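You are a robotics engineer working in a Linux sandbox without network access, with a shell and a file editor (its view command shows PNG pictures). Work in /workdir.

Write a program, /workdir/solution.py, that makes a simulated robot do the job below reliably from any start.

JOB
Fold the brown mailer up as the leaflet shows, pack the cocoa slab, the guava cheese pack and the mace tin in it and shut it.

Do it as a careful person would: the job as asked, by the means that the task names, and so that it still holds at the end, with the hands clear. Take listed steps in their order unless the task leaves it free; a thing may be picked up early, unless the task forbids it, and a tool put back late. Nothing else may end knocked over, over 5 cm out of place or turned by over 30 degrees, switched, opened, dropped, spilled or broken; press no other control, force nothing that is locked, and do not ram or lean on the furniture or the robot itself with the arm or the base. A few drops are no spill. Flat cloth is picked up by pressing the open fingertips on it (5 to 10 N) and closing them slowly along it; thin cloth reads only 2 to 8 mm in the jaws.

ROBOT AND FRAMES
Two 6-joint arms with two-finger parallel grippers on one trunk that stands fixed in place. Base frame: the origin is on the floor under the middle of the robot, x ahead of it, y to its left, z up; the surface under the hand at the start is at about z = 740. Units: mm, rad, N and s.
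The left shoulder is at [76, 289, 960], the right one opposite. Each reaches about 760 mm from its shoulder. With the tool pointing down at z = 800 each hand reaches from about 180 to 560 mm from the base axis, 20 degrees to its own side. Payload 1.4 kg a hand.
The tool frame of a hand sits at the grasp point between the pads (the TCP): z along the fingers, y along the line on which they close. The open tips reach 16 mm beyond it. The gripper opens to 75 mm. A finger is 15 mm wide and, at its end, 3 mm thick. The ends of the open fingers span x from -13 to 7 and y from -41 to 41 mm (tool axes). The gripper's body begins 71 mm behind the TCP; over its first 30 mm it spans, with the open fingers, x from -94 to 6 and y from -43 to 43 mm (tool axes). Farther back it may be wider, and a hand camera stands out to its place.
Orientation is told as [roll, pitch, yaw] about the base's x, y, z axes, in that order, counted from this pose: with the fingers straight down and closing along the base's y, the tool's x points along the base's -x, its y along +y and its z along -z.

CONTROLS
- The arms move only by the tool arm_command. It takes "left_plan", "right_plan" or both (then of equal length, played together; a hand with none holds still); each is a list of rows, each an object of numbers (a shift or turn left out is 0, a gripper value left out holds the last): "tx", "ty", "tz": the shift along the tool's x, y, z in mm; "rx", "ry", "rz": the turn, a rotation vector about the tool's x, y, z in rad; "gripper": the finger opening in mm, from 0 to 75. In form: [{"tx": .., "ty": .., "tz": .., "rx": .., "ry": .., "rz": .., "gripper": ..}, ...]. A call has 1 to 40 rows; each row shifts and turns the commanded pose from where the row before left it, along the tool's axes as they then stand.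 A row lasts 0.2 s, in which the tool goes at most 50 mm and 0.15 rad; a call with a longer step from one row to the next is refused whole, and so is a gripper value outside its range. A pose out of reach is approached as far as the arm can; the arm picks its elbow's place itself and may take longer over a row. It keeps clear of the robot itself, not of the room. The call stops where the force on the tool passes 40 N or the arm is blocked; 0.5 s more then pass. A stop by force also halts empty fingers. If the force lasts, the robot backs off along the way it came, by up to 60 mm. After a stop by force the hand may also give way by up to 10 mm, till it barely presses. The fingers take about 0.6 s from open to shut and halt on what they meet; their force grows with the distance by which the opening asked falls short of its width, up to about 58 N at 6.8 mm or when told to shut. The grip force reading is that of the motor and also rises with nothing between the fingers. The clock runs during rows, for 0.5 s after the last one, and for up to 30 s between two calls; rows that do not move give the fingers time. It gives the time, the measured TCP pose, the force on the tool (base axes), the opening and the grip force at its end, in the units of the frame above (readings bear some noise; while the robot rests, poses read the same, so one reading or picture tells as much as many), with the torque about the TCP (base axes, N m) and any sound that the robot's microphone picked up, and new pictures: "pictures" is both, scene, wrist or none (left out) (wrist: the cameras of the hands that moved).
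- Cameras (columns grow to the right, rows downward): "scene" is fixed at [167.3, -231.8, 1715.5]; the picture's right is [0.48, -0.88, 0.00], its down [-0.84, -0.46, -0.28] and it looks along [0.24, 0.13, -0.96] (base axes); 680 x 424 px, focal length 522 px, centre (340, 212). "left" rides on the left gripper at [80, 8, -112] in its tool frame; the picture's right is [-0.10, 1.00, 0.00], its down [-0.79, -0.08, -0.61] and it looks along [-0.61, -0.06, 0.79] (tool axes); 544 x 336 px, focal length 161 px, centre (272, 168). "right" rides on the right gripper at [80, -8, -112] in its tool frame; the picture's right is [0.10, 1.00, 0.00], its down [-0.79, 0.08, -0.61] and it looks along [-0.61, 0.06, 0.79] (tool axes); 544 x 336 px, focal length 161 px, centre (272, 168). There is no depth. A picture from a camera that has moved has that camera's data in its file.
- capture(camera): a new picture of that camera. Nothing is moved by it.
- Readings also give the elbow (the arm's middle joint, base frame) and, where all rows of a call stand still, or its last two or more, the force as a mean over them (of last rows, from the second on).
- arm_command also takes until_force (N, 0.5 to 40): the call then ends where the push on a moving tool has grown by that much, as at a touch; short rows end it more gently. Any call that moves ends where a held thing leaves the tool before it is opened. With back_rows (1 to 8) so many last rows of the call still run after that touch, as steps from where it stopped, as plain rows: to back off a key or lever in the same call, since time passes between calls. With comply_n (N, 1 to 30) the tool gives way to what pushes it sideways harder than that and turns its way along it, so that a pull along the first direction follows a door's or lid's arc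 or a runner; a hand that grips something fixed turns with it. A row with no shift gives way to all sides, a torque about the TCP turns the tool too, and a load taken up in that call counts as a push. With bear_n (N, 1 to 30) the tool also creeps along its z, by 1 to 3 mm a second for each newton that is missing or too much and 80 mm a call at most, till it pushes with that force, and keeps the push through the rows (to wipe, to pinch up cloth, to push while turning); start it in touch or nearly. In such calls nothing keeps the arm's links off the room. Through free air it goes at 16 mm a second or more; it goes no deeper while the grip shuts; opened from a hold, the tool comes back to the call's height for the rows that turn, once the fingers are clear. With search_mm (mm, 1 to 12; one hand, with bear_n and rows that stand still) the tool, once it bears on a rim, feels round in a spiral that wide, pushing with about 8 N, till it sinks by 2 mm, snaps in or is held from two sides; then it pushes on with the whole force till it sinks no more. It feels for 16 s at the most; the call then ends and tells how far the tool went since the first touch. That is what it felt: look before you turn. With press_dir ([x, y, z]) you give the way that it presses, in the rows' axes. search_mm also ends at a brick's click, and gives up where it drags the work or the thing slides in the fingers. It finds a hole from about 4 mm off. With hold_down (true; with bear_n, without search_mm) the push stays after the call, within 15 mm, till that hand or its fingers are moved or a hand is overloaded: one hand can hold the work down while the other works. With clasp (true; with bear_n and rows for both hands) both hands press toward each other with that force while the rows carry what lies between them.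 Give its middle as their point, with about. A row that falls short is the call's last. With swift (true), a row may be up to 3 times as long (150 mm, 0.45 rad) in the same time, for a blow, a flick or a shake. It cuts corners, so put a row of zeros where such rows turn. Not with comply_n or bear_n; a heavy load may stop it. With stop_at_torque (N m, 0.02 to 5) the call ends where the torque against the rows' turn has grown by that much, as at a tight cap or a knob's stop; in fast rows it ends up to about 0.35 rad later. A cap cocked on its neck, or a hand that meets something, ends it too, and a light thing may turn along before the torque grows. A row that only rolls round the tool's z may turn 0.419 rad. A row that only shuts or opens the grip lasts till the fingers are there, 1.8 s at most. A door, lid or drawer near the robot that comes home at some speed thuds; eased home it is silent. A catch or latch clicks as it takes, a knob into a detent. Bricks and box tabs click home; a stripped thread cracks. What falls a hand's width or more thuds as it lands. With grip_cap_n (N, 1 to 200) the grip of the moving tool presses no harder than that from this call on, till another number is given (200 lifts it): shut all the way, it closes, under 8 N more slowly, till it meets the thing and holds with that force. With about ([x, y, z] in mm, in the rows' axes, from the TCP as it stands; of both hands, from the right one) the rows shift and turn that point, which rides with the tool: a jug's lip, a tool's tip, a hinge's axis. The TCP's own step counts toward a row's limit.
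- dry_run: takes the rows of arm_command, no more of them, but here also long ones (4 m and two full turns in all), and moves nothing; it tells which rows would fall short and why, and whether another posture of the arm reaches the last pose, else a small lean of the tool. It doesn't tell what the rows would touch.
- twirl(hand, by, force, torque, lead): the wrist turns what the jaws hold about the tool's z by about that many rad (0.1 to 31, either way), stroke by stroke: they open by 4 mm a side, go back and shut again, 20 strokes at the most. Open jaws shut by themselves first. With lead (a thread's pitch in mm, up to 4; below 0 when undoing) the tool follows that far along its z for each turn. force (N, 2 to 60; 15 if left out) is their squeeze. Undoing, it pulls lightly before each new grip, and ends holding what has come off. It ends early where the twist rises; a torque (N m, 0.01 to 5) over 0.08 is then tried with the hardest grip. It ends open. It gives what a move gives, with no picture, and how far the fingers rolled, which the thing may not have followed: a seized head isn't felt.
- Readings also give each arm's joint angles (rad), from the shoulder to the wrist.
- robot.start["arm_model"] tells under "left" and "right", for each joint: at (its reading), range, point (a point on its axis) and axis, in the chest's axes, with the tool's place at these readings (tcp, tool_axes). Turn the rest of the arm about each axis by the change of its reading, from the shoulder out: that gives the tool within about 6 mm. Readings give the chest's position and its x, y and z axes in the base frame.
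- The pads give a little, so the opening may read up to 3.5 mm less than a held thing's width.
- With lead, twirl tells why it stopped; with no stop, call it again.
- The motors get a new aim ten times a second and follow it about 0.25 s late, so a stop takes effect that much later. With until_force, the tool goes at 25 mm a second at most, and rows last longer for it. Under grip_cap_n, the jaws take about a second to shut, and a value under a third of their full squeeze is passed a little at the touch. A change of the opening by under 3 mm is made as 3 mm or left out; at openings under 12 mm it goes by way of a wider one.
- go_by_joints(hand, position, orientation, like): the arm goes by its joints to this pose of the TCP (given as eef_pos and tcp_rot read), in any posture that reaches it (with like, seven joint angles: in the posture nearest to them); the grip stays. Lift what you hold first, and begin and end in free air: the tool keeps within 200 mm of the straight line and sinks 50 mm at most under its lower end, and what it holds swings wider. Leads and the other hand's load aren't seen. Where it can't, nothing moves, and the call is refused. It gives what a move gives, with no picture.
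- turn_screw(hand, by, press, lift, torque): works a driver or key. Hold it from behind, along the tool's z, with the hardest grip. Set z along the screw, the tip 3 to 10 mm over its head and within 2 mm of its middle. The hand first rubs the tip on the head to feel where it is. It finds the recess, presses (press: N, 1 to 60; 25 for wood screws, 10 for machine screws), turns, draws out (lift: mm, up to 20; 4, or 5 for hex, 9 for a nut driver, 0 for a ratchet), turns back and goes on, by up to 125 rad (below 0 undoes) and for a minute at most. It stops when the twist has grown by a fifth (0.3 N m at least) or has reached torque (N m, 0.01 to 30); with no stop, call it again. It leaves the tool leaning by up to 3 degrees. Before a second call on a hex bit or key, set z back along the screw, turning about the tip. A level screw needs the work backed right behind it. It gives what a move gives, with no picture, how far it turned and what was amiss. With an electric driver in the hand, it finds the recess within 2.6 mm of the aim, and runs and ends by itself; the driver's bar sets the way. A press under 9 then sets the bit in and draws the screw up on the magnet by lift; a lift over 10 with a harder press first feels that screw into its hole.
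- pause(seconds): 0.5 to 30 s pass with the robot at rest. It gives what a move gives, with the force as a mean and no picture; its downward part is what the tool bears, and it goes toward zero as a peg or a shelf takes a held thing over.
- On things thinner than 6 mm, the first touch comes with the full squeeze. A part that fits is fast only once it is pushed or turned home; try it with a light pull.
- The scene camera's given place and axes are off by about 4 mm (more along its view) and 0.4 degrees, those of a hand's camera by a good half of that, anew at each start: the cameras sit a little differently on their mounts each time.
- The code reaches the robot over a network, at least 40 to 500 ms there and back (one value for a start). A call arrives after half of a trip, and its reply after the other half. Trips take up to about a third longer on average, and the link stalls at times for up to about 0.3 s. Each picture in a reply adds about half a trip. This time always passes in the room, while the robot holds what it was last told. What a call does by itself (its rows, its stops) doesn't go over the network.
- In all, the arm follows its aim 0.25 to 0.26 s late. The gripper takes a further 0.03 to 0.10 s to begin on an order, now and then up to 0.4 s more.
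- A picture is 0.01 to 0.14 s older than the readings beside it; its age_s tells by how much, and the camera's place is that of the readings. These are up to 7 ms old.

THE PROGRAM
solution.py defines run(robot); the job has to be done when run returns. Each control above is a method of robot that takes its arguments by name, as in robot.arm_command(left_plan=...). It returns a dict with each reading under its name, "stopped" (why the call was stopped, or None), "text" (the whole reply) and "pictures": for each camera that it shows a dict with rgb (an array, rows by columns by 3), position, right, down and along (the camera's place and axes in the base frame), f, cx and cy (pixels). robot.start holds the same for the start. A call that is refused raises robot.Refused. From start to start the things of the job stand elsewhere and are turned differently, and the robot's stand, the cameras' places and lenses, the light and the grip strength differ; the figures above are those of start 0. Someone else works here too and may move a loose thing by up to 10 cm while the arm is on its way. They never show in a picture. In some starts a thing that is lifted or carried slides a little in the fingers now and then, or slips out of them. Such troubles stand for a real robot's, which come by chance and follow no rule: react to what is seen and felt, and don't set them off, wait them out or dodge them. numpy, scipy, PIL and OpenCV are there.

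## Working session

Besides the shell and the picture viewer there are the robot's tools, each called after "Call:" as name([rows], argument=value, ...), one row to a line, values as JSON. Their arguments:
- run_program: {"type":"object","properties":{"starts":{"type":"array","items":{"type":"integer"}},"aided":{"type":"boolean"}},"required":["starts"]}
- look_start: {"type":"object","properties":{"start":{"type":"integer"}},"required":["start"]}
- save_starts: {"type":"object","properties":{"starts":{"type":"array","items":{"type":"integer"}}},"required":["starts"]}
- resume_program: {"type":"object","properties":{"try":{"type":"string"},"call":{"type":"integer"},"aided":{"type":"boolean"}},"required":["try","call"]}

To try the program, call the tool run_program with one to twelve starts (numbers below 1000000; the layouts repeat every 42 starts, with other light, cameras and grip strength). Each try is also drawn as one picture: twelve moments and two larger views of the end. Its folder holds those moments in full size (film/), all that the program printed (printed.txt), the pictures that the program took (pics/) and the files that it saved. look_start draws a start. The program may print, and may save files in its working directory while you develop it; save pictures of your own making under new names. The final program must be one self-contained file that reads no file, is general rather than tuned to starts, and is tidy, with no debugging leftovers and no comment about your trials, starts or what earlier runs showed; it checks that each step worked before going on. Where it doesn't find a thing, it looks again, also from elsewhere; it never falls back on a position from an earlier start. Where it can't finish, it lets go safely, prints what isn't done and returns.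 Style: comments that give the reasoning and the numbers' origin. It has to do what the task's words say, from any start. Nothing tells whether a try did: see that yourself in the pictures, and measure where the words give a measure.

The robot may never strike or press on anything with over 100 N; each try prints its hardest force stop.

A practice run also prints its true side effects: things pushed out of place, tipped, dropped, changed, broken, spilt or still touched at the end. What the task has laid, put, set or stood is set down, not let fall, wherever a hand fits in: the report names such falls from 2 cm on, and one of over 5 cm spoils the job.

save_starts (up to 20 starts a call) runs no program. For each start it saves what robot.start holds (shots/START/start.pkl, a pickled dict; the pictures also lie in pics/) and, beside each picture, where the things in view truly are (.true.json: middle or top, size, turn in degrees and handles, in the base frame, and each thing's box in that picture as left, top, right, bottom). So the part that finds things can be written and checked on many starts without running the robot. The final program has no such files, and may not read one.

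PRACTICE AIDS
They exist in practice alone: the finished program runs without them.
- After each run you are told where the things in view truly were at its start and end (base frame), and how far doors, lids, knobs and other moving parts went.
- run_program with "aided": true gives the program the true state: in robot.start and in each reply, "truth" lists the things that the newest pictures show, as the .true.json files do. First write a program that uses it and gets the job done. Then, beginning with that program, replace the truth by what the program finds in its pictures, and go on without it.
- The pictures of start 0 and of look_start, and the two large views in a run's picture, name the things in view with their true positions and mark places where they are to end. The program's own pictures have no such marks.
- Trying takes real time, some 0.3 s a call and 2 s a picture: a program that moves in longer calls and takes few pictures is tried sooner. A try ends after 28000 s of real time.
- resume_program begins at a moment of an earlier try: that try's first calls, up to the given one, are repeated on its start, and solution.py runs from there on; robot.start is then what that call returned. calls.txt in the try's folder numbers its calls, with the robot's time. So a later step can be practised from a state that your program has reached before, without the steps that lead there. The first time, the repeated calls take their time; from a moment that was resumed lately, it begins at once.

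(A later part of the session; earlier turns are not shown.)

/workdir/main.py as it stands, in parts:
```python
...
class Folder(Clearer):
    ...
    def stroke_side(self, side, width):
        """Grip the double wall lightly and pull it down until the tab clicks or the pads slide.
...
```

```bash
cd /workdir && ls && wc -l src/*.py && cat solution.py && cat mk.sh
```

```text
__pycache__
arm.py
dev.py
ex.py
f2.py
f3.py
fold.py
geo.py
lib.py
main.py
mk.sh
opt.py
pics
runs
shots
solution.py
src
start0
tmp
vis.py
    89 src/10_base.py
   148 src/20_model.py
   211 src/30_vision.py
    99 src/35_table.py
   234 src/40_arm.py
   165 src/50_motion.py
   208 src/60_watch.py
   271 src/70_table.py
   450 src/80_fold.py
   164 src/90_close.py
    15 src/99_run.py
  2054 total
import sys; sys.path.insert(0,'/workdir')
from dev import *
def run(robot): drive(robot)
#!/bin/bash
cd /workdir; cat src/*.py > main.py
```

```bash
cd /workdir && cat src/80_fold.py
```

```text
# ---------------------------------------------------------------- folding the box

FRONT_CREASE, BACK_CREASE = vec(0, -FLOOR_V, CARD / 2), vec(0, FLOOR_V, CARD / 2)
SIDE_CREASE = vec(FLOOR_U, 0, CARD / 2)

# Closed fingers that pin the card down, each clear of the panel being raised meanwhile.
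PIN_FOR_FRONT = Pose(vec(25, 28, CARD), attitude(vec(-.7, 0, -1), -EY), 0)
PIN_FOR_BACK = Pose(vec(25, -15, CARD), attitude(vec(-.3, 0, -1), EX), 0, vec(6, 0, 16))
PIN_OUTSIDE = Pose(vec(137, 0, CARD), attitude(vec(-.7, 0, -1), -EY), 0)
# The jaws across the upright front wall; the higher grip also clears a finished side wall.
LOW_PINCH = Pose(vec(45, -FLOOR_V, 42), aimed(40, 0, 0), 0)
HIGH_PINCH = Pose(vec(42, -FLOOR_V, 50), aimed(46, 0, 0), 0)


def risen(out, angle):
    """Along a panel that has risen by this angle from the direction out, and the way it goes on."""
    return out * cos(angle) + UP * sin(angle), UP * cos(angle) - out * sin(angle)


def fingertip(gap, which):
    """The point of one finger (which = 1 or -1, along the tool's y)."""
    return vec(6, which * gap / 2, 16)


def straddle(tilt, lean=0):
    """Jaws that close along v, pointing toward the lid by tilt and inward by lean.  Finger 1 is in front."""
    return attitude(vec(0, sin(tilt), -cos(tilt)), EX) @ turn(EY, -lean)


def rocker(tilt, width, gap=None):
    """The rear fingertip on the floor just behind the front crease, with the jaws this wide."""
    return Pose(vec(35, 3 - FLOOR_V, CARD), straddle(tilt), gap, vec(0, -width / 2, 16))


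def wall_shapes(wall, ears):
    """What the front or back wall may look like.  Once it has been pushed far enough to stand,
    its ears have met the flat side walls and are bent back."""
    return [{**shape, **dict.fromkeys((wall + ' ear+', wall + ' ear-'), np.interp(shape[wall], [66, 86], [0, ears]))}
            for shape in anywhere(wall, 0, 118)]


def behind_front(angle, force=0, beyond=0):
    """The front finger of the open jaws against the outside of the front wall."""
    along, onward = risen(-EY, angle)
    reach = np.interp(angle, [4, 22, 45, 90, 150], [62, 57, 52, 52, 54]) + beyond
    return Pose(FRONT_CREASE + EX * 24 + along * reach, straddle(np.interp(angle, [0, 45], [16, 22]), 22),
                75, fingertip(75, 1), onward * force)


def behind_back(angle, force=0, low=False):
    """Closed fingers, from the side, behind the back wall and what hangs on it.  They bear on
    the flap, where little force is needed, or low on the lid; past upright, on the wall itself."""
    along, onward = risen(EY, angle)
    if low:
        u, reach = np.interp(angle, [45, 90, 120], [52, 50, 45]), np.interp(angle, [50, 95, 120], [84, 80, 57])
        behind = np.interp(angle, [30, 90, 150], [4, 1.5, 3])
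    else:
        u, reach = np.interp(angle, [15, 45, 90], [35, 40, 45]), np.interp(angle, [40, 92, 120], [172, 165, 57])
        behind = np.interp(angle, [15, 45, 90, 150], [22, 11, 1.5, 3])
    elevation = np.interp(angle, [15, 30, 80, 115], [25, 18, 17, 45])
    return Pose(BACK_CREASE + EX * u + along * reach - onward * behind, aimed(elevation, 0, 90),
                0, fingertip(0, 1), onward * force)


def scheduled(table, angle):
    """The attitude at this angle, from rows of (angle, elevation, azimuth, roll)."""
    angles, *columns = np.array(table).T
    return aimed(*(np.interp(angle, angles, column) for column in columns))


# Attitudes that keep the hand off the card and the wrist within its range while an ear swings in.
EAR_ATTITUDES = {
    'back': [(-20, 40, 0, 80), (40, 45, 10, 80), (70, 40, 20, 80), (100, 35, 30, 80), (125, 32, 45, 80), (150, 30, 50, 80)],
    'front': [(-20, 50, 30, 110), (10, 50, 40, 90), (40, 45, 40, 80), (70, 40, 50, 60), (100, 35, 50, 40),
              (125, 35, 40, 30), (150, 40, 20, 20)]}


def behind_ear(wall, angle, force=0):
    """Closed fingers low on an ear's outside; pushed higher up, it would jam on the floor."""
    end = 1 if wall == 'back' else -1
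    along, onward = vec(cos(angle), -end * sin(angle), 0), vec(-sin(angle), -end * cos(angle), 0)
    return Pose(vec(EAR_U, 53 * end, 13) + 39 * along - 6 * onward, scheduled(EAR_ATTITUDES[wall], angle),
                0, force=onward * force)


def side_creases(side):
    return [sided(name, side) for name in ('outer', 'top', 'inner')]


def fork(point, tilt, lean, width, which, force):
    """Jaws that close across a side wall, pointing inward by tilt and toward the lid by lean.
    Finger 1 is the upper or inner one."""
    return Pose(point + EY * 5, aimed(90 - tilt, 0, 90) @ turn(EY, -lean), width, fingertip(width, which), force)


def under_side(angle, force=0):
    """The upper finger under the side's three panels, which rise as one."""
    along, onward = risen(EX, angle)
    return fork(SIDE_CREASE + along * np.interp(angle, [2, 20, 50], [104, 106, 100]), np.interp(angle, [30, 94], [55, 45]),
                np.interp(angle, [5, 50], [0, 42]), np.interp(angle, [32, 80], [0, 45]), 1, onward * force)


def over_top(angle, force=0):
    """The same finger, going round the top of the upright outer wall."""
    along, onward = risen(EX, angle)
    return fork(SIDE_CREASE + UP * WALL + along * 35.5, 45, 42, 45, 1, onward * force)


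def against_side(angle, force=0):
    """The lower finger against an outer wall whose inner wall is already bent over."""
    along, onward = risen(EX, angle)
    return fork(SIDE_CREASE + along * 53 - onward * 2, 45, 42, 45, -1, onward * force)


def astride(z, width, gap=None, tilt=0, force=(0, 0, 0)):
    """The outer fingertip against the upright outer wall at height z, the other finger inside."""
    return fork(vec(FLOOR_U + 2.2, 0, z), tilt, 42, width, -1, vec(*force)).but(gap=width if gap is None else gap)


# The creases of a side's top and inner wall, from straight to rolled in.
SIDE_BENDS = [(2, 2), (20, 8), (45, 15), (52, 35), (52, 55), (52, 70), (58, 90), (70, 109)]
WALL_GRIP = astride(30, 9, 0)
ON_RIDGE = Pose(vec(78, -10, RIM + 2), aimed(88, 0, 0), 0)


class Folder(Clearer):
    """Folds the walls.  A crease that is held at some angle for 15 to 25 s springs back to
    about 0.6 of it, so walls and ears are pushed to about 150 degrees to rest upright."""

    def __init__(self, robot):
        super().__init__(robot)
        self.locked = set()  # sides whose tab has clicked home

    def pin(self, side, pose, force, blind=False):
        (self.travel if blind else self.approach)(side, pose.shifted(0, 0, 70))
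        self.arms[side].holding = pose
        self.move(side, touch(pose, force), 60)

    def unpin(self, side):
        arm = self.arms[side]
        self.move(side, [arm.holding, arm.holding.shifted(0, 0, 80)], 120)
        arm.holding = None

    def shut_on(self, side, poses, width, force):
        """Shut the jaws during these poses, and make sure that they hold card of this width."""
        self.move(side, poses, grip_cap_n=force)
        if abs(self.arms[side].gap - width) > 1.8:
            raise Mishap('the jaws missed the card')

    def hold(self, side, grip, down=0):
        """Hold the box by its front wall or by a locked side wall, and bring it back to its
        work place if it has strayed.  The jaws also set the front wall upright."""
        arm = self.arms[side]
        if arm.holding and arm.gap < 1:
            self.let_go(side)
        if not arm.holding and grip is WALL_GRIP:
            self.approach(side, grip.but(gap=40).shifted(0, 0, 60), wherever=True)
            self.move(side, [grip.but(gap=40)], 80)
            self.shut_on(side, [grip] * 7, 9, 20)
        elif not arm.holding:
            def across():
                return grip.turned(EX, 90 - self.angle('front'), FRONT_CREASE)

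            self.approach(side, across().but(gap=46).backed(50).shifted(0, 0, 25), wherever=True)
            self.move(side, [across().but(gap=46)], 80)
            self.shut_on(side, [across()] * 7, CARD, 20)
            self.expect({'front': 90}, 3)
        arm.holding = grip
        if self.astray(14, 4):
            spin = self.work.axes @ self.mailer.axes.T
            arm.frame = Mailer(self.work.origin + spin @ (arm.frame.origin - self.mailer.origin), spin @ arm.frame.axes)
            self.move(side, [grip] * 2, 40)
            self.believe(-side, self.mailer.at(*self.work.origin[:2], self.work.yaw))
        self.move(side, [grip.pressing(down)] * 2)

    def release(self, side):
        arm = self.arms[side]
        if arm.holding:
            opened = arm.holding.but(gap=40)
            way = ([opened.shifted(0, 0, 60), opened.shifted(90, 0, 70)] if arm.holding is WALL_GRIP
                   else [opened.backed(60).shifted(0, 0, 20)])
            self.move(side, [arm.holding] + [opened] * 3 + way, 120)
            arm.holding = None

    def grip_of(self, side):
        """How this hand can hold the box as far as it is folded."""
        return HIGH_PINCH if len(self.locked) == 2 else WALL_GRIP if side in self.locked else LOW_PINCH

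    def bring_back(self):
        """Return a mailer that has strayed to its work place."""
        if self.angle('front') < 60:
            return self.drag()
        side = next(iter(self.locked)) if len(self.locked) == 1 else self.hand_for(self.mailer)
        self.release(-side)
        self.stand_by(-side)
        self.hold(side, self.grip_of(side))
        self.release(side)
        self.look(side, FROM_CORNER)

    def insist(self, what, attempt, measure, done, tries=6):
        """Persist with a step that needs the mailer at its work place."""
        self.persist(what, lambda: self.bring_back() if self.astray() else attempt(), done, tries, measure)

    def stand_by(self, side):
        self.travel(side, Pose(vec(240, -10, 140), aimed(70, 0, 45), 0))

    # Front and back wall

    def prise_front(self, side):
        """No finger fits under the flat card.  So one fingertip presses the floor, the other
        finger grips the front wall's cut edge, and the hand rocks back and lifts it."""
        arm = self.arms[side]
        self.stand_by(-side)
        self.approach(side, rocker(2.5, 75, 75).shifted(0, 0, 25))
        self.look(side, rocker(2.5, 75).shifted(0, 0, 14))
        self.move(side, touch(rocker(2.5, 75), 15), 60)
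        self.move(side, [rocker(2.5, 73, 0).pressing(15)] * 4, grip_cap_n=12)
        tilt = 2.5
        for further in -10, -24:
            if arm.gap > 54:  # much less than the wall's height: the edge has slipped
                tilt = further
                self.move(side, [rocker(tilt, arm.gap).pressing(15)])
        if arm.gap > 54:
            self.wait(2)
        width = arm.gap
        self.move(side, [rocker(tilt * .5, width).pressing(15), rocker(tilt * .45, width, 75).pressing(3),
                         rocker(tilt * .45, width), rocker(tilt * .4, width).shifted(0, 0, 10),
                         rocker(tilt * .2, 75).shifted(0, 0, 40)])

    def measure_front(self, side):
        self.look(side, facing(vec(50, -60, 10), aimed(45, 0, 90), 130), wall_shapes('front', -22))

    def push_front(self, side):
        self.stand_by(side)
        self.pin(-side, PIN_FOR_FRONT, 26)
        start = max(3, self.angle('front') - 15)
        self.approach(side, behind_front(start, beyond=15).shifted(0, 0, 40))
        self.move(side, [behind_front(start, beyond=15), behind_front(start + 1)], 50)
        self.sweep(side, behind_front, (start + 1, 0), (max(45, start + 10), 3), (100, 4.5), (135, 6), (152, 14))
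        self.wait(25)
        self.sweep(side, behind_front, (152, 3), (80, 0))
        self.move(side, [behind_front(75).shifted(0, -5, 50)])
        self.unpin(-side)
        self.stand_by(-side)

    def raise_front(self):
        side = -self.lead_side
        self.insist('the front wall would not stand',
                    lambda: self.push_front(side) if self.angle('front') > 8 else self.prise_front(side),
                    partial(self.measure_front, side), lambda: self.angle('front') > 72, 12)

    def measure_back(self, side, shapes):
        self.expect({'lid': 0, 'flap': 0})
        self.look(side, facing(vec(50, 70, 50), aimed(40, 0, 90), 170), shapes)

    def lift_back(self, side):
        """The other hand tips the blank by its front wall, so that a finger gets under the flap."""
        self.stand_by(side)
        self.hold(-side, LOW_PINCH)
        under = Pose(vec(30, 226, 4), aimed(36, 0, 90), 0, fingertip(0, 1))
        self.approach(side, under.shifted(100, -5, 35))
        tipped = [LOW_PINCH.turned(EY, angle, EX * 128) for angle in (0, 7, 14)]
        self.move(-side, tipped[1:], 60)
        self.move(side, [under.shifted(70, 0, 0), under], 80)
        self.move(side, [behind_back(15)], 60, other=tipped[::-1])
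        self.release(-side)
        self.pin(-side, PIN_FOR_BACK, 22, blind=True)  # the blank is still propped on the finger
        # Beyond 78 degrees the flap would meet the hand that pins the floor.
        self.sweep(side, behind_back, (15, .5), (50, 1.1), (82, 1.2))
        self.wait(6)
        self.sweep(side, behind_back, (82, 1), (30, 0))
        self.move(side, [behind_back(28).shifted(130, 0, 10)])
        self.unpin(-side)

    def push_back(self, side):
        self.stand_by(side)
        self.pin(-side, PIN_OUTSIDE, 26)
        start = min(self.angle('back') - 15, 70)
        self.approach(side, behind_back(start).shifted(110, 0, 10))
        self.move(side, [behind_back(start)])
        self.sweep(side, behind_back, (start, 0), (95, 1.5), (135, 5), (150, 13))
        self.wait(20)
        self.sweep(side, partial(behind_back, low=True), (150, 4), (80, 0))
        self.move(side, [behind_back(75, low=True).shifted(110, 0, 20)])
        self.unpin(-side)

    def raise_back(self):
        side = self.lead_side
        self.insist('the back wall would not stand',
                    lambda: self.push_back(side) if self.angle('back') > 28 else self.lift_back(side),
                    partial(self.measure_back, side, wall_shapes('back', -15)), lambda: self.angle('back') > 75, 8)

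    def square_up(self, side):
        """With both walls up the box is short, and can be shifted away from the trunk."""
        def room(x):
            return on_map(self.board, np.array([vec(x + 200, y, 0) for y in range(-200, 201, 20)])).min()

        def shift():
            self.stand_by(-side)
            self.hold(side, LOW_PINCH)
            self.look(-side, FROM_CORNER)

        self.work = self.mailer.at(max(range(370, 391, 5), key=lambda x: (min(room(x), 10), x)), 0, -90)
        self.persist('the box could not be set square', shift, lambda: not self.astray(14, 5))

    # Ears and side walls

    def push_ear(self, side, wall):
        name, path = sided(wall + ' ear', side), partial(behind_ear, wall)
        self.hold(-side, self.grip_of(-side), 8)
        start = min(self.angle(name), 70) - 30
        self.approach(side, path(start).shifted(50, 0, 45))
        self.move(side, [path(start).shifted(20, 0, 12), path(start)], 80)
        self.sweep(side, path, (start, 0), (max(50, start + 10), 1.8), (95, 2.5), (150, 3.5))
        self.wait(15)
        self.sweep(side, path, (150, 2), (70, 0))
        self.move(side, [path(70).shifted(60, 0, 45)], 120)
        self.expect({name: 90})

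    def measure_ear(self, side, wall):
        self.look(side, facing(vec(80, 0, 30), aimed(50, 10, 80), 130),
                  anywhere('back', 50, 110), anywhere(sided(wall + ' ear', side), -40, 130))

    def right_back(self, side):
        """An ear leaves its wall leaning out, and would then keep the side wall's top from closing."""
        path = partial(behind_back, low=True)
        self.hold(-side, self.grip_of(-side), 8)
        start = min(self.angle('back'), 80) - 18
        self.approach(side, path(start).shifted(110, 0, 10))
        self.move(side, [path(start)], 120)
        self.sweep(side, path, (start, 0), (99, 1.5))
        self.wait(2)
        self.move(side, [path(70), path(70).shifted(120, 0, 10)])

    def get_under(self, side):
        """The holder tips the box until the finger can slip under the flat side's end."""
        holder, grip = -side, self.grip_of(-side)
        self.approach(side, under_side(2).shifted(65, 0, 50))
        pivot, most = (FLOOR_U + CARD / 2, 7) if holder in self.locked else (128, 11)
        tipped = [grip.turned(EY, angle, EX * pivot) for angle in (0, most / 2, most)]
        self.move(holder, tipped[1:], 60)
        self.move(side, [under_side(2).shifted(50, 0, 0), under_side(2).shifted(-8, 0, 0)], 80)
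        self.move(holder, tipped[1::-1] + [grip.pressing(8)], 60)

    def roll_side(self, side, outer, bent):
        """Raise the outer wall and roll the inner one over the ears, into the fork of the jaws.
        After an earlier try the outer wall has risen, and the inner one may be bent over."""
        holder, start = -side, max(3, outer - 20)
        self.hold(holder, self.grip_of(holder), 8 * (outer > 12))
        if bent > 60:
            self.approach(side, against_side(start).shifted(50, 0, 20))
            self.sweep(side, against_side, (start, 0), (90, 2))
        else:
            if outer > 12:
                self.approach(side, under_side(start).shifted(65, 0, 10))
            else:
                self.get_under(side)
            # Half way up, see that the side is on the finger, and whether the box has shifted.
            half = max(45, start + 10)
            self.sweep(side, under_side, (start, 0), (half, 1))
            self.look(side, None, anywhere(sided('outer', side), 0, 80))
            if self.angle(sided('outer', side)) < 20:
                raise Mishap('the finger is not under the side')
            self.sweep(side, under_side, (half, 1), (94, 1.4))
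            self.move(side, [over_top(angle, 3) for angle in (105, 118, 132, 145)], 40)
        if holder in self.locked:
            self.release(holder)  # there is no room for it beside the upright fork
        self.move(side, [astride(55, 45, tilt=30, force=(-2, 0, -2.5)), astride(55, 45, tilt=20, force=(-1, 0, -3)),
                         astride(55, 45, tilt=10, force=(0, 0, -3)), astride(55, 45, force=(0, 0, -3))], 40)
        self.move(side, [astride(38, 45, force=(0, 0, -2.5)), astride(15, 45, force=(0, 0, -2))], 40)

    def stroke_side(self, side, width):
        """Grip the double wall lightly and pull it down until the tab clicks or the pads slide.
        The wall gives with a snap, so the grip often comes out too hard; it is then taken anew,
        with a corrected width (8.5 N per mm).  Returns that width."""
        arm, clicks = self.arms[side], self.clicks
        for _ in range(5):
            self.move(side, [astride(20, 9, 13.5)] * 2 + [astride(28, 9, 13.5)] * 2)
            grip = astride(28, 9, width)
            self.move(side, [grip] * 4)
            width = min(width + np.clip((arm.squeeze - 12) / 8.5, -.6, .3), 9.6)
            if 6 < arm.squeeze < 18 or self.clicks > clicks:
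                break
        for down in 12, 17, 22:
            if self.clicks == clicks and self.where(side, grip.tool).point[2] > 17:
                self.move(side, [grip.pressing(down)] * 2)
        self.move(side, [grip.shifted(0, 0, -6)])
        return width

    def squeeze_side(self, side):
        """A hard squeeze low down brings the tab to its slot, but the pads then keep the inner
        wall from sinking.  So a light stroke follows, and both are repeated until the tab clicks."""
        arm, clicks, light = self.arms[side], self.clicks, 7.8
        for force in 30, 36, 42, 42, 42:
            widths = [w for w in (40, 33, 26, 20, 15, 11) if w < arm.gap] + [10] * 5
            self.move(side, [astride(16, width, 0) for width in widths], 60, grip_cap_n=force)
            if 7 < arm.gap < 10 and self.clicks == clicks:
                light = self.stroke_side(side, light)
            if arm.gap < 7 or self.clicks > clicks:  # under 7 mm it is no double wall
                return
            self.move(side, [astride(18, 9, arm.gap + 5)] * 2)

    def measure_side(self, side):
        if side not in self.locked:
            self.release(-side)
            self.look(side, FROM_CORNER, [dict(zip(side_creases(side), (outer, *bend)))
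                                          for outer in range(0, 92, 3) for bend in SIDE_BENDS])

    def lock_side(self, side):
        """One try at rolling a side wall in until its tab clicks.  A press on the ridge levels it,
        and also sends home a tab that has only just entered its slot."""
        outer, top, inner = map(self.angle, side_creases(side))
        clicks = self.clicks
        if outer > 75:
            self.approach(side, WALL_GRIP.but(gap=45).shifted(0, 0, 60))
            self.move(side, [astride(16, 20, 45)], 80)
        else:
            self.expect(dict(zip(side_creases(side), (outer, top, inner))))
            self.roll_side(side, outer, top + inner)
        self.squeeze_side(side)
        # Without the click the wall may spring open, so the jaws make room for it.
        width = 26 if self.clicks > clicks else 70
        self.move(side, [astride(20, part, width) for part in np.linspace(9, width, 4)] + [astride(100, width)], 80)
        if self.clicks == clicks:
            self.measure_side(side)
            if self.angle(sided('outer', side)) < 82:
                return
        ears = [sided(wall + ' ear', side) for wall in ('front', 'back')]
        self.expect({**dict.fromkeys(ears + ['front', 'back'], 89), **dict(zip(side_creases(side), (90, 86, 94)))}, .5)
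        self.approach(side, ON_RIDGE.shifted(0, 0, 45), wherever=True)
        self.move(side, touch(ON_RIDGE, 20) + [ON_RIDGE.pressing(20)] * 4, 60)
        self.move(side, [ON_RIDGE, ON_RIDGE.shifted(0, 0, 40)], 80)

    def fold_side(self, side):
        def check():
            if self.clicks > clicks:
                self.locked.add(side)
            self.measure_side(side)

        for wall in ('front', 'back') if self.locked else ('back', 'front'):
            self.insist(f'a {wall} ear would not stay in', partial(self.push_ear, side, wall),
                        partial(self.measure_ear, side, wall), lambda: self.angle(sided(wall + ' ear', side)) > 72)
        if not self.locked:
            self.insist('the back wall would not stay upright', partial(self.right_back, side),
                        partial(self.measure_back, side, anywhere('back', 30, 115)), lambda: self.angle('back') > 82)
        clicks = self.clicks
        self.insist('a side wall would not lock', partial(self.lock_side, side), check, lambda: side in self.locked)
        self.release(-side)
```

```bash
cd /workdir
cat src/10_base.py src/40_arm.py
```

```text
"""Fold the die-cut mailer, pack the three goods and shut it.

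The two hand cameras do all the seeing: a jointed model of the blank is fitted to their
pictures, which gives its place, the angle of every crease and the errors of the arms.
Card springs back, so each crease is folded well past its mark, looked at and corrected.

Units are mm, N and s; creases and tool attitudes are in degrees.  The mailer's own frame
has its origin on the table under the floor's middle, u to the right, v toward the lid and
z up.  Moves are written for the right hand (side +1) and mirrored for the left (side -1).
"""
from collections import namedtuple
from contextlib import suppress
from dataclasses import dataclass, field, replace
from functools import partial
from operator import attrgetter, itemgetter

import cv2
import numpy as np
from scipy.optimize import least_squares
from scipy.spatial.transform import Rotation

DEG = np.pi / 180
TABLE = 740.0
HAND = {1: 'right', -1: 'left'}


class Failed(Exception):
    """A step that cannot be completed."""


class Mishap(Exception):
    """A bump, a slip or a missed grip: the attempt is given up, and the step is tried again."""


class Slip(Mishap):
    """A move has been stopped because something left the jaws."""


def vec(*values):
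    return np.array(values, float)


EX, EY, UP = np.eye(3)


def unit(v):
    return np.asarray(v, float) / np.linalg.norm(v)


def apart(a, b):
    """The distance between points as seen from above."""
    return np.linalg.norm((a - b)[..., :2], axis=-1)


def cos(degrees):
    return np.cos(degrees * DEG)


def sin(degrees):
    return np.sin(degrees * DEG)


def wrap(degrees):
    return (degrees + 180) % 360 - 180


def skew(v):
    return np.array([[0, -v[2], v[1]], [v[2], 0, -v[0]], [-v[1], v[0], 0]])


def rot(rotvec):
    angle = np.sqrt(np.dot(rotvec, rotvec)) + 1e-12
    k = skew(np.asarray(rotvec) / angle)
    return np.eye(3) + np.sin(angle) * k + (1 - np.cos(angle)) * k @ k


def turn(axis, degrees):
    return rot(np.asarray(axis) * degrees * DEG)


def log_rot(matrix):
    return Rotation.from_matrix(matrix).as_rotvec()


def nearest_rotation(matrix):
    u, _, v = np.linalg.svd(matrix)
    return u @ v


# ---------------------------------------------------------------- the arms

TIP = vec(0, 0, 16)  # the fingertips, from the TCP


def attitude(fingers, camera_side):
    """Tool axes from the way the fingers point and the side the camera is on."""
    z = unit(fingers)
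    x = unit(camera_side - z * (z @ camera_side))
    return np.column_stack([x, np.cross(z, x), z])


def aimed(elevation, azimuth, roll):
    """The right hand pointing inward, down by elevation and toward the lid by azimuth.  The
    camera is underneath at roll 0 and on the robot's side at roll 90."""
    fingers = vec(-cos(elevation) * cos(azimuth), cos(elevation) * sin(azimuth), -sin(elevation))
    return attitude(fingers, -UP) @ turn(UP, roll)


@dataclass(frozen=True)
class Pose:
    """The tool's point `tool` is at `point` and pushes with `force`; `gap` is asked of the jaws."""
    point: np.ndarray
    axes: np.ndarray
    gap: float = None
    tool: np.ndarray = field(default_factory=TIP.copy)
    force: np.ndarray = field(default_factory=lambda: np.zeros(3))

    @property
    def tcp(self):
        return self.point - self.axes @ self.tool

    def but(self, **changes):
        return replace(self, **changes)

    def shifted(self, u, v, z):
        return self.but(point=self.point + (u, v, z))

    def backed(self, distance):
        return self.but(point=self.point - self.axes[:, 2] * distance)

    def pressing(self, down):
        return self.but(force=-UP * down)

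    def turned(self, axis, degrees, about):
        spin = turn(axis, degrees)
        return self.but(point=about + spin @ (self.point - about), axes=spin @ self.axes)

    def mirrored(self, side):
        across, jaws = vec(side, 1, 1), vec(1, side, 1)
        return Pose(self.point * across, across[:, None] * self.axes * jaws, self.gap,
                    self.tool * jaws, self.force * across)

    def out_of(self, frame):
        return self.but(point=frame.origin + frame.axes @ self.point, axes=frame.axes @ self.axes,
                        force=frame.axes @ self.force)

    def into(self, frame):
        return self.but(point=(self.point - frame.origin) @ frame.axes, axes=frame.axes.T @ self.axes,
                        force=self.force @ frame.axes)


# A frame laid out like that of a mailer square to the robot, for moves about the table.
BENCH = Mailer(vec(0, 0, TABLE), turn(UP, -90))


class Chain:
    """Kinematics of one arm, from the model that the robot supplies."""
    JOINTS = [0, 1, 3, 4, 5, 6]  # the model's third joint is a dummy

    def __init__(self, model, chest):
        self.home, self.limits, self.points, self.axes = (
            np.array(model[key])[self.JOINTS] for key in ('at', 'range', 'point', 'axis'))
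        self.limits = self.limits + np.c_[[.02, .02, .2, .02, .02, .02], [-.02] * 6]  # the elbow stays bent
        self.points = self.points + chest
        self.axes = self.axes / np.linalg.norm(self.axes, axis=1)[:, None]
        self.skews = np.array([skew(a) for a in self.axes])
        self.tcp = np.array(model['tcp']) + chest
        self.tool = nearest_rotation(np.array(model['tool_axes']).T)

    def forward(self, joints):
        """The TCP, the tool's axes, and a point on and the axis of each joint."""
        change = (joints - self.home)[:, None, None]
        spins = np.eye(3) + np.sin(change) * self.skews + (1 - np.cos(change)) * self.skews @ self.skews
        total, shift, points, axes = np.eye(3), np.zeros(3), [], []
        for spin, point, axis in zip(spins, self.points, self.axes):
            points.append(total @ point + shift)
            axes.append(total @ axis)
            total = total @ spin
            shift = points[-1] - total @ point
        return total @ self.tcp + shift, total @ self.tool, np.array(points), np.array(axes)

    def jacobian(self, joints, tool):
        tcp, tool_axes, points, axes = self.forward(joints)
        return np.cross(axes, tcp + tool_axes @ tool - points).T

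    def inverse(self, pose, joints, offset):
        """The nearest joints that give a pose, within limits shifted by offset, and by how many
        mm they miss it.  Where a joint is at its stop, the attitude gives way and not the point."""
        low, high = self.limits.T + offset
        for _ in range(50):
            tcp, turned, points, axes = self.forward(joints)
            place = tcp + turned @ pose.tool
            shift, spin = pose.point - place, log_rot(pose.axes @ turned.T)
            miss = np.linalg.norm(np.r_[shift, 200 * spin])
            slopes = np.vstack([np.cross(axes, place - points).T, 40 * axes.T])
            pull = slopes.T @ np.r_[shift, 40 * spin]
            free = np.ones(6, bool)
            for _ in range(2):
                step = np.linalg.solve((slopes * free).T @ (slopes * free) + 20 * np.eye(6), pull * free)
                free &= np.where(step > 0, joints < high, joints > low)
            if abs(step).max() < 1e-4:
                break
            joints = np.clip(joints + step * min(1, .4 / abs(step).max()), low, high)
        return joints, miss


def hand_spheres(gap, side):
    """Spheres (x, y, z, radius) in tool axes that cover fingers, body, wrist and camera."""
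    spheres = []
    for up in 2, 10, 20, 32, 44, 56, 68:
        heel, half = np.interp(up, [0, 15, 35, 50, 63], [-6, -22, -42, -60, -95]), np.interp(up, [0, 35, 70], [1.5, 4, 11])
        spheres += [(x, k * (gap / 2 + half), 16 - up, half) for k in (-1, 1)
                    for x in np.linspace(heel + half, 6 - half, int((6 - heel) / 16) + 2)]
    spheres += [(x, y, z, 14) for x in (-80, -56, -32, -8) for y in (-29, 0, 29) for z in (-70, -88)]
    spheres += [(-44, 0, z, 33) for z in range(-200, -100, 25)]
    spheres += [(x, 8 * side, -118, 8 if x < 70 else 16) for x in range(0, 90, 14)]
    return np.array(spheres)


def off_trunk(tcp, axes):
    """The pose leant about the fingertips until the robot accepts it: its trunk bars x < 177 below z = 865."""
    tip = tcp + axes @ TIP
    body = [(x, y, z) for x in (-94, -44, 6) for y in (-43, 43) for z in (-101, -71)]
    for corner in body + [(97, -15, -112), (97, 15, -112)]:
        lever = axes @ (corner - TIP)
        x, _, z = tip + lever
        if (short := np.interp(z, [875, 900], [181, 100]) - x) > 0 and z < 900:
            across = np.cross(lever, EX)
            axes = rot(across * min(short, 40) / (across @ across)) @ axes
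    return tip - axes @ TIP, axes


class Arm:
    """One arm: what it was told, what it reads, and how far its readings are from the truth."""
    # Spread of its errors: 6 joint zeros (rad), shoulder place (mm), camera place (mm) and
    # turn (rad) on the hand, and the sag of two wrist joints (rad per N m).
    SPREAD = vec(.02, .015, .02, .05, .04, .04, 12, 5, 5, 2, 2, 2.5, .005, .005, .005, .003, .003)
    STIFFNESS = vec(80, 80, 80, 12, 12, 12) * 1000  # N mm/rad, from pushes against the table
    GIVE = .55   # mm/N that the fingers bend sideways without the motors knowing
    LONGER = 3   # mm by which the tips touch the table sooner than they look to

    def __init__(self, side, start):
        self.side, self.name = side, HAND[side]
        self.chain = Chain(start['arm_model'][self.name], np.array(start['chest position']))
        self.errors = np.zeros(len(self.SPREAD))
        self.read(start)
        picture = start['pictures'][self.name]
        self.mount_axes = self.axes.T @ self.picture_axes(picture)
        self.mount_told = (picture['position'] - self.tcp) @ self.axes
        self.frame = BENCH     # where this hand believes the mailer to be
        self.holding = None    # the pose with which it holds something
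        self.adopt_reading()

    def read(self, reply):
        self.tcp = np.array(reply[self.name + '_eef_pos'])
        self.axes = Rotation.from_euler('xyz', reply[self.name + '_tcp_rot']).as_matrix() * (-1, 1, -1)
        self.joints = np.array(reply[self.name + '_joint angles'])[Chain.JOINTS]
        self.gap, self.squeeze = reply[self.name + '_finger_gap'], reply[self.name + '_gripper_force']

    def adopt_reading(self):
        """Take the pose that is read as the one commanded, as the robot does after a stop."""
        self.command, self.seed = (self.tcp, self.axes), self.joints
        self.goal = self.actual(TIP)

    def joint_errors(self, joints, errors):
        tcp, tool_axes, points, axes = self.chain.forward(joints)
        levers = (tcp + tool_axes @ vec(-44, 0, -110) - points[3:5]) / 1000  # to the hand's 10 N of weight
        sag = (.007 + errors[15:17]) * (axes[3:5] * np.cross(levers, -10 * UP)).sum(1)
        return errors[:6] + np.r_[0, 0, 0, sag, 0]

    def corrected(self, tcp, axes, joints, errors):
        read = self.chain.forward(joints)
        true = self.chain.forward(joints + self.joint_errors(joints, errors))
        spin = true[1] @ read[1].T
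        return true[0] + spin @ (tcp - read[0]) + errors[6:9], spin @ axes

    def actual(self, tool):
        """Where that point of the tool is, by the corrected readings."""
        tcp, axes = self.corrected(self.tcp, self.axes, self.joints, self.errors)
        return Pose(tcp + axes @ tool - UP * self.LONGER, axes, None, tool)

    @staticmethod
    def picture_axes(picture):
        return nearest_rotation(np.array([picture['right'], picture['down'], picture['along']]).T)

    def camera(self, picture, errors, on_hand=False):
        """The true camera of a picture, in the base frame or in the tool's."""
        tcp, axes = np.zeros(3), np.eye(3)
        if not on_hand:
            axes = self.picture_axes(picture) @ self.mount_axes.T
            tcp, axes = self.corrected(picture['position'] - axes @ self.mount_told, axes, picture['joints'], errors)
        return Camera(tcp + axes @ (vec(80, -8 * self.side, -112) + errors[9:12]),
                      axes @ self.mount_axes @ rot(errors[12:15]),
                      picture['f'], vec(picture['cx'], picture['cy']) - .5)

    def offset(self, pose, joints):
        """True joints less the commanded ones: soft joints push by being aimed beyond."""
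        return (self.joint_errors(joints, self.errors)
                - pose.force @ self.chain.jacobian(joints, pose.tool) / self.STIFFNESS)

    def solve(self, pose, seed=None):
        """True joints that put the tool at a pose, and by how many mm they miss it."""
        axis = pose.axes[:, 2]
        point = pose.point + self.GIVE * (pose.force - axis * (pose.force @ axis)) + UP * self.LONGER - self.errors[6:9]
        if seed is None:
            reach = point - self.chain.points[0]
            seed = vec(self.side * np.arctan2(reach[1], reach[0]), .4, 1.5, 1, 1.57, 0)
        return self.chain.inverse(pose.but(point=point), seed, self.offset(pose, seed))

    def command_for(self, pose, joints):
        return off_trunk(*self.chain.forward(joints - self.offset(pose, joints))[:2])

    def spheres(self, joints, gap):
        """Centres and radii of spheres over the hand and the forearm."""
        tcp, axes, points, _ = self.chain.forward(joints)
        hand = HAND_SPHERES[self.side][int(round(gap / 5))]
        centres = np.r_[tcp + hand[:, :3] @ axes.T, np.linspace(points[2], points[3], 7), points[4:5]]
        return centres + self.errors[6:9] - UP * self.LONGER, np.r_[hand[:, 3], [38] * 8]


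HAND_SPHERES = {side: [hand_spheres(gap, -side) for gap in range(0, 80, 5)] for side in HAND}
```

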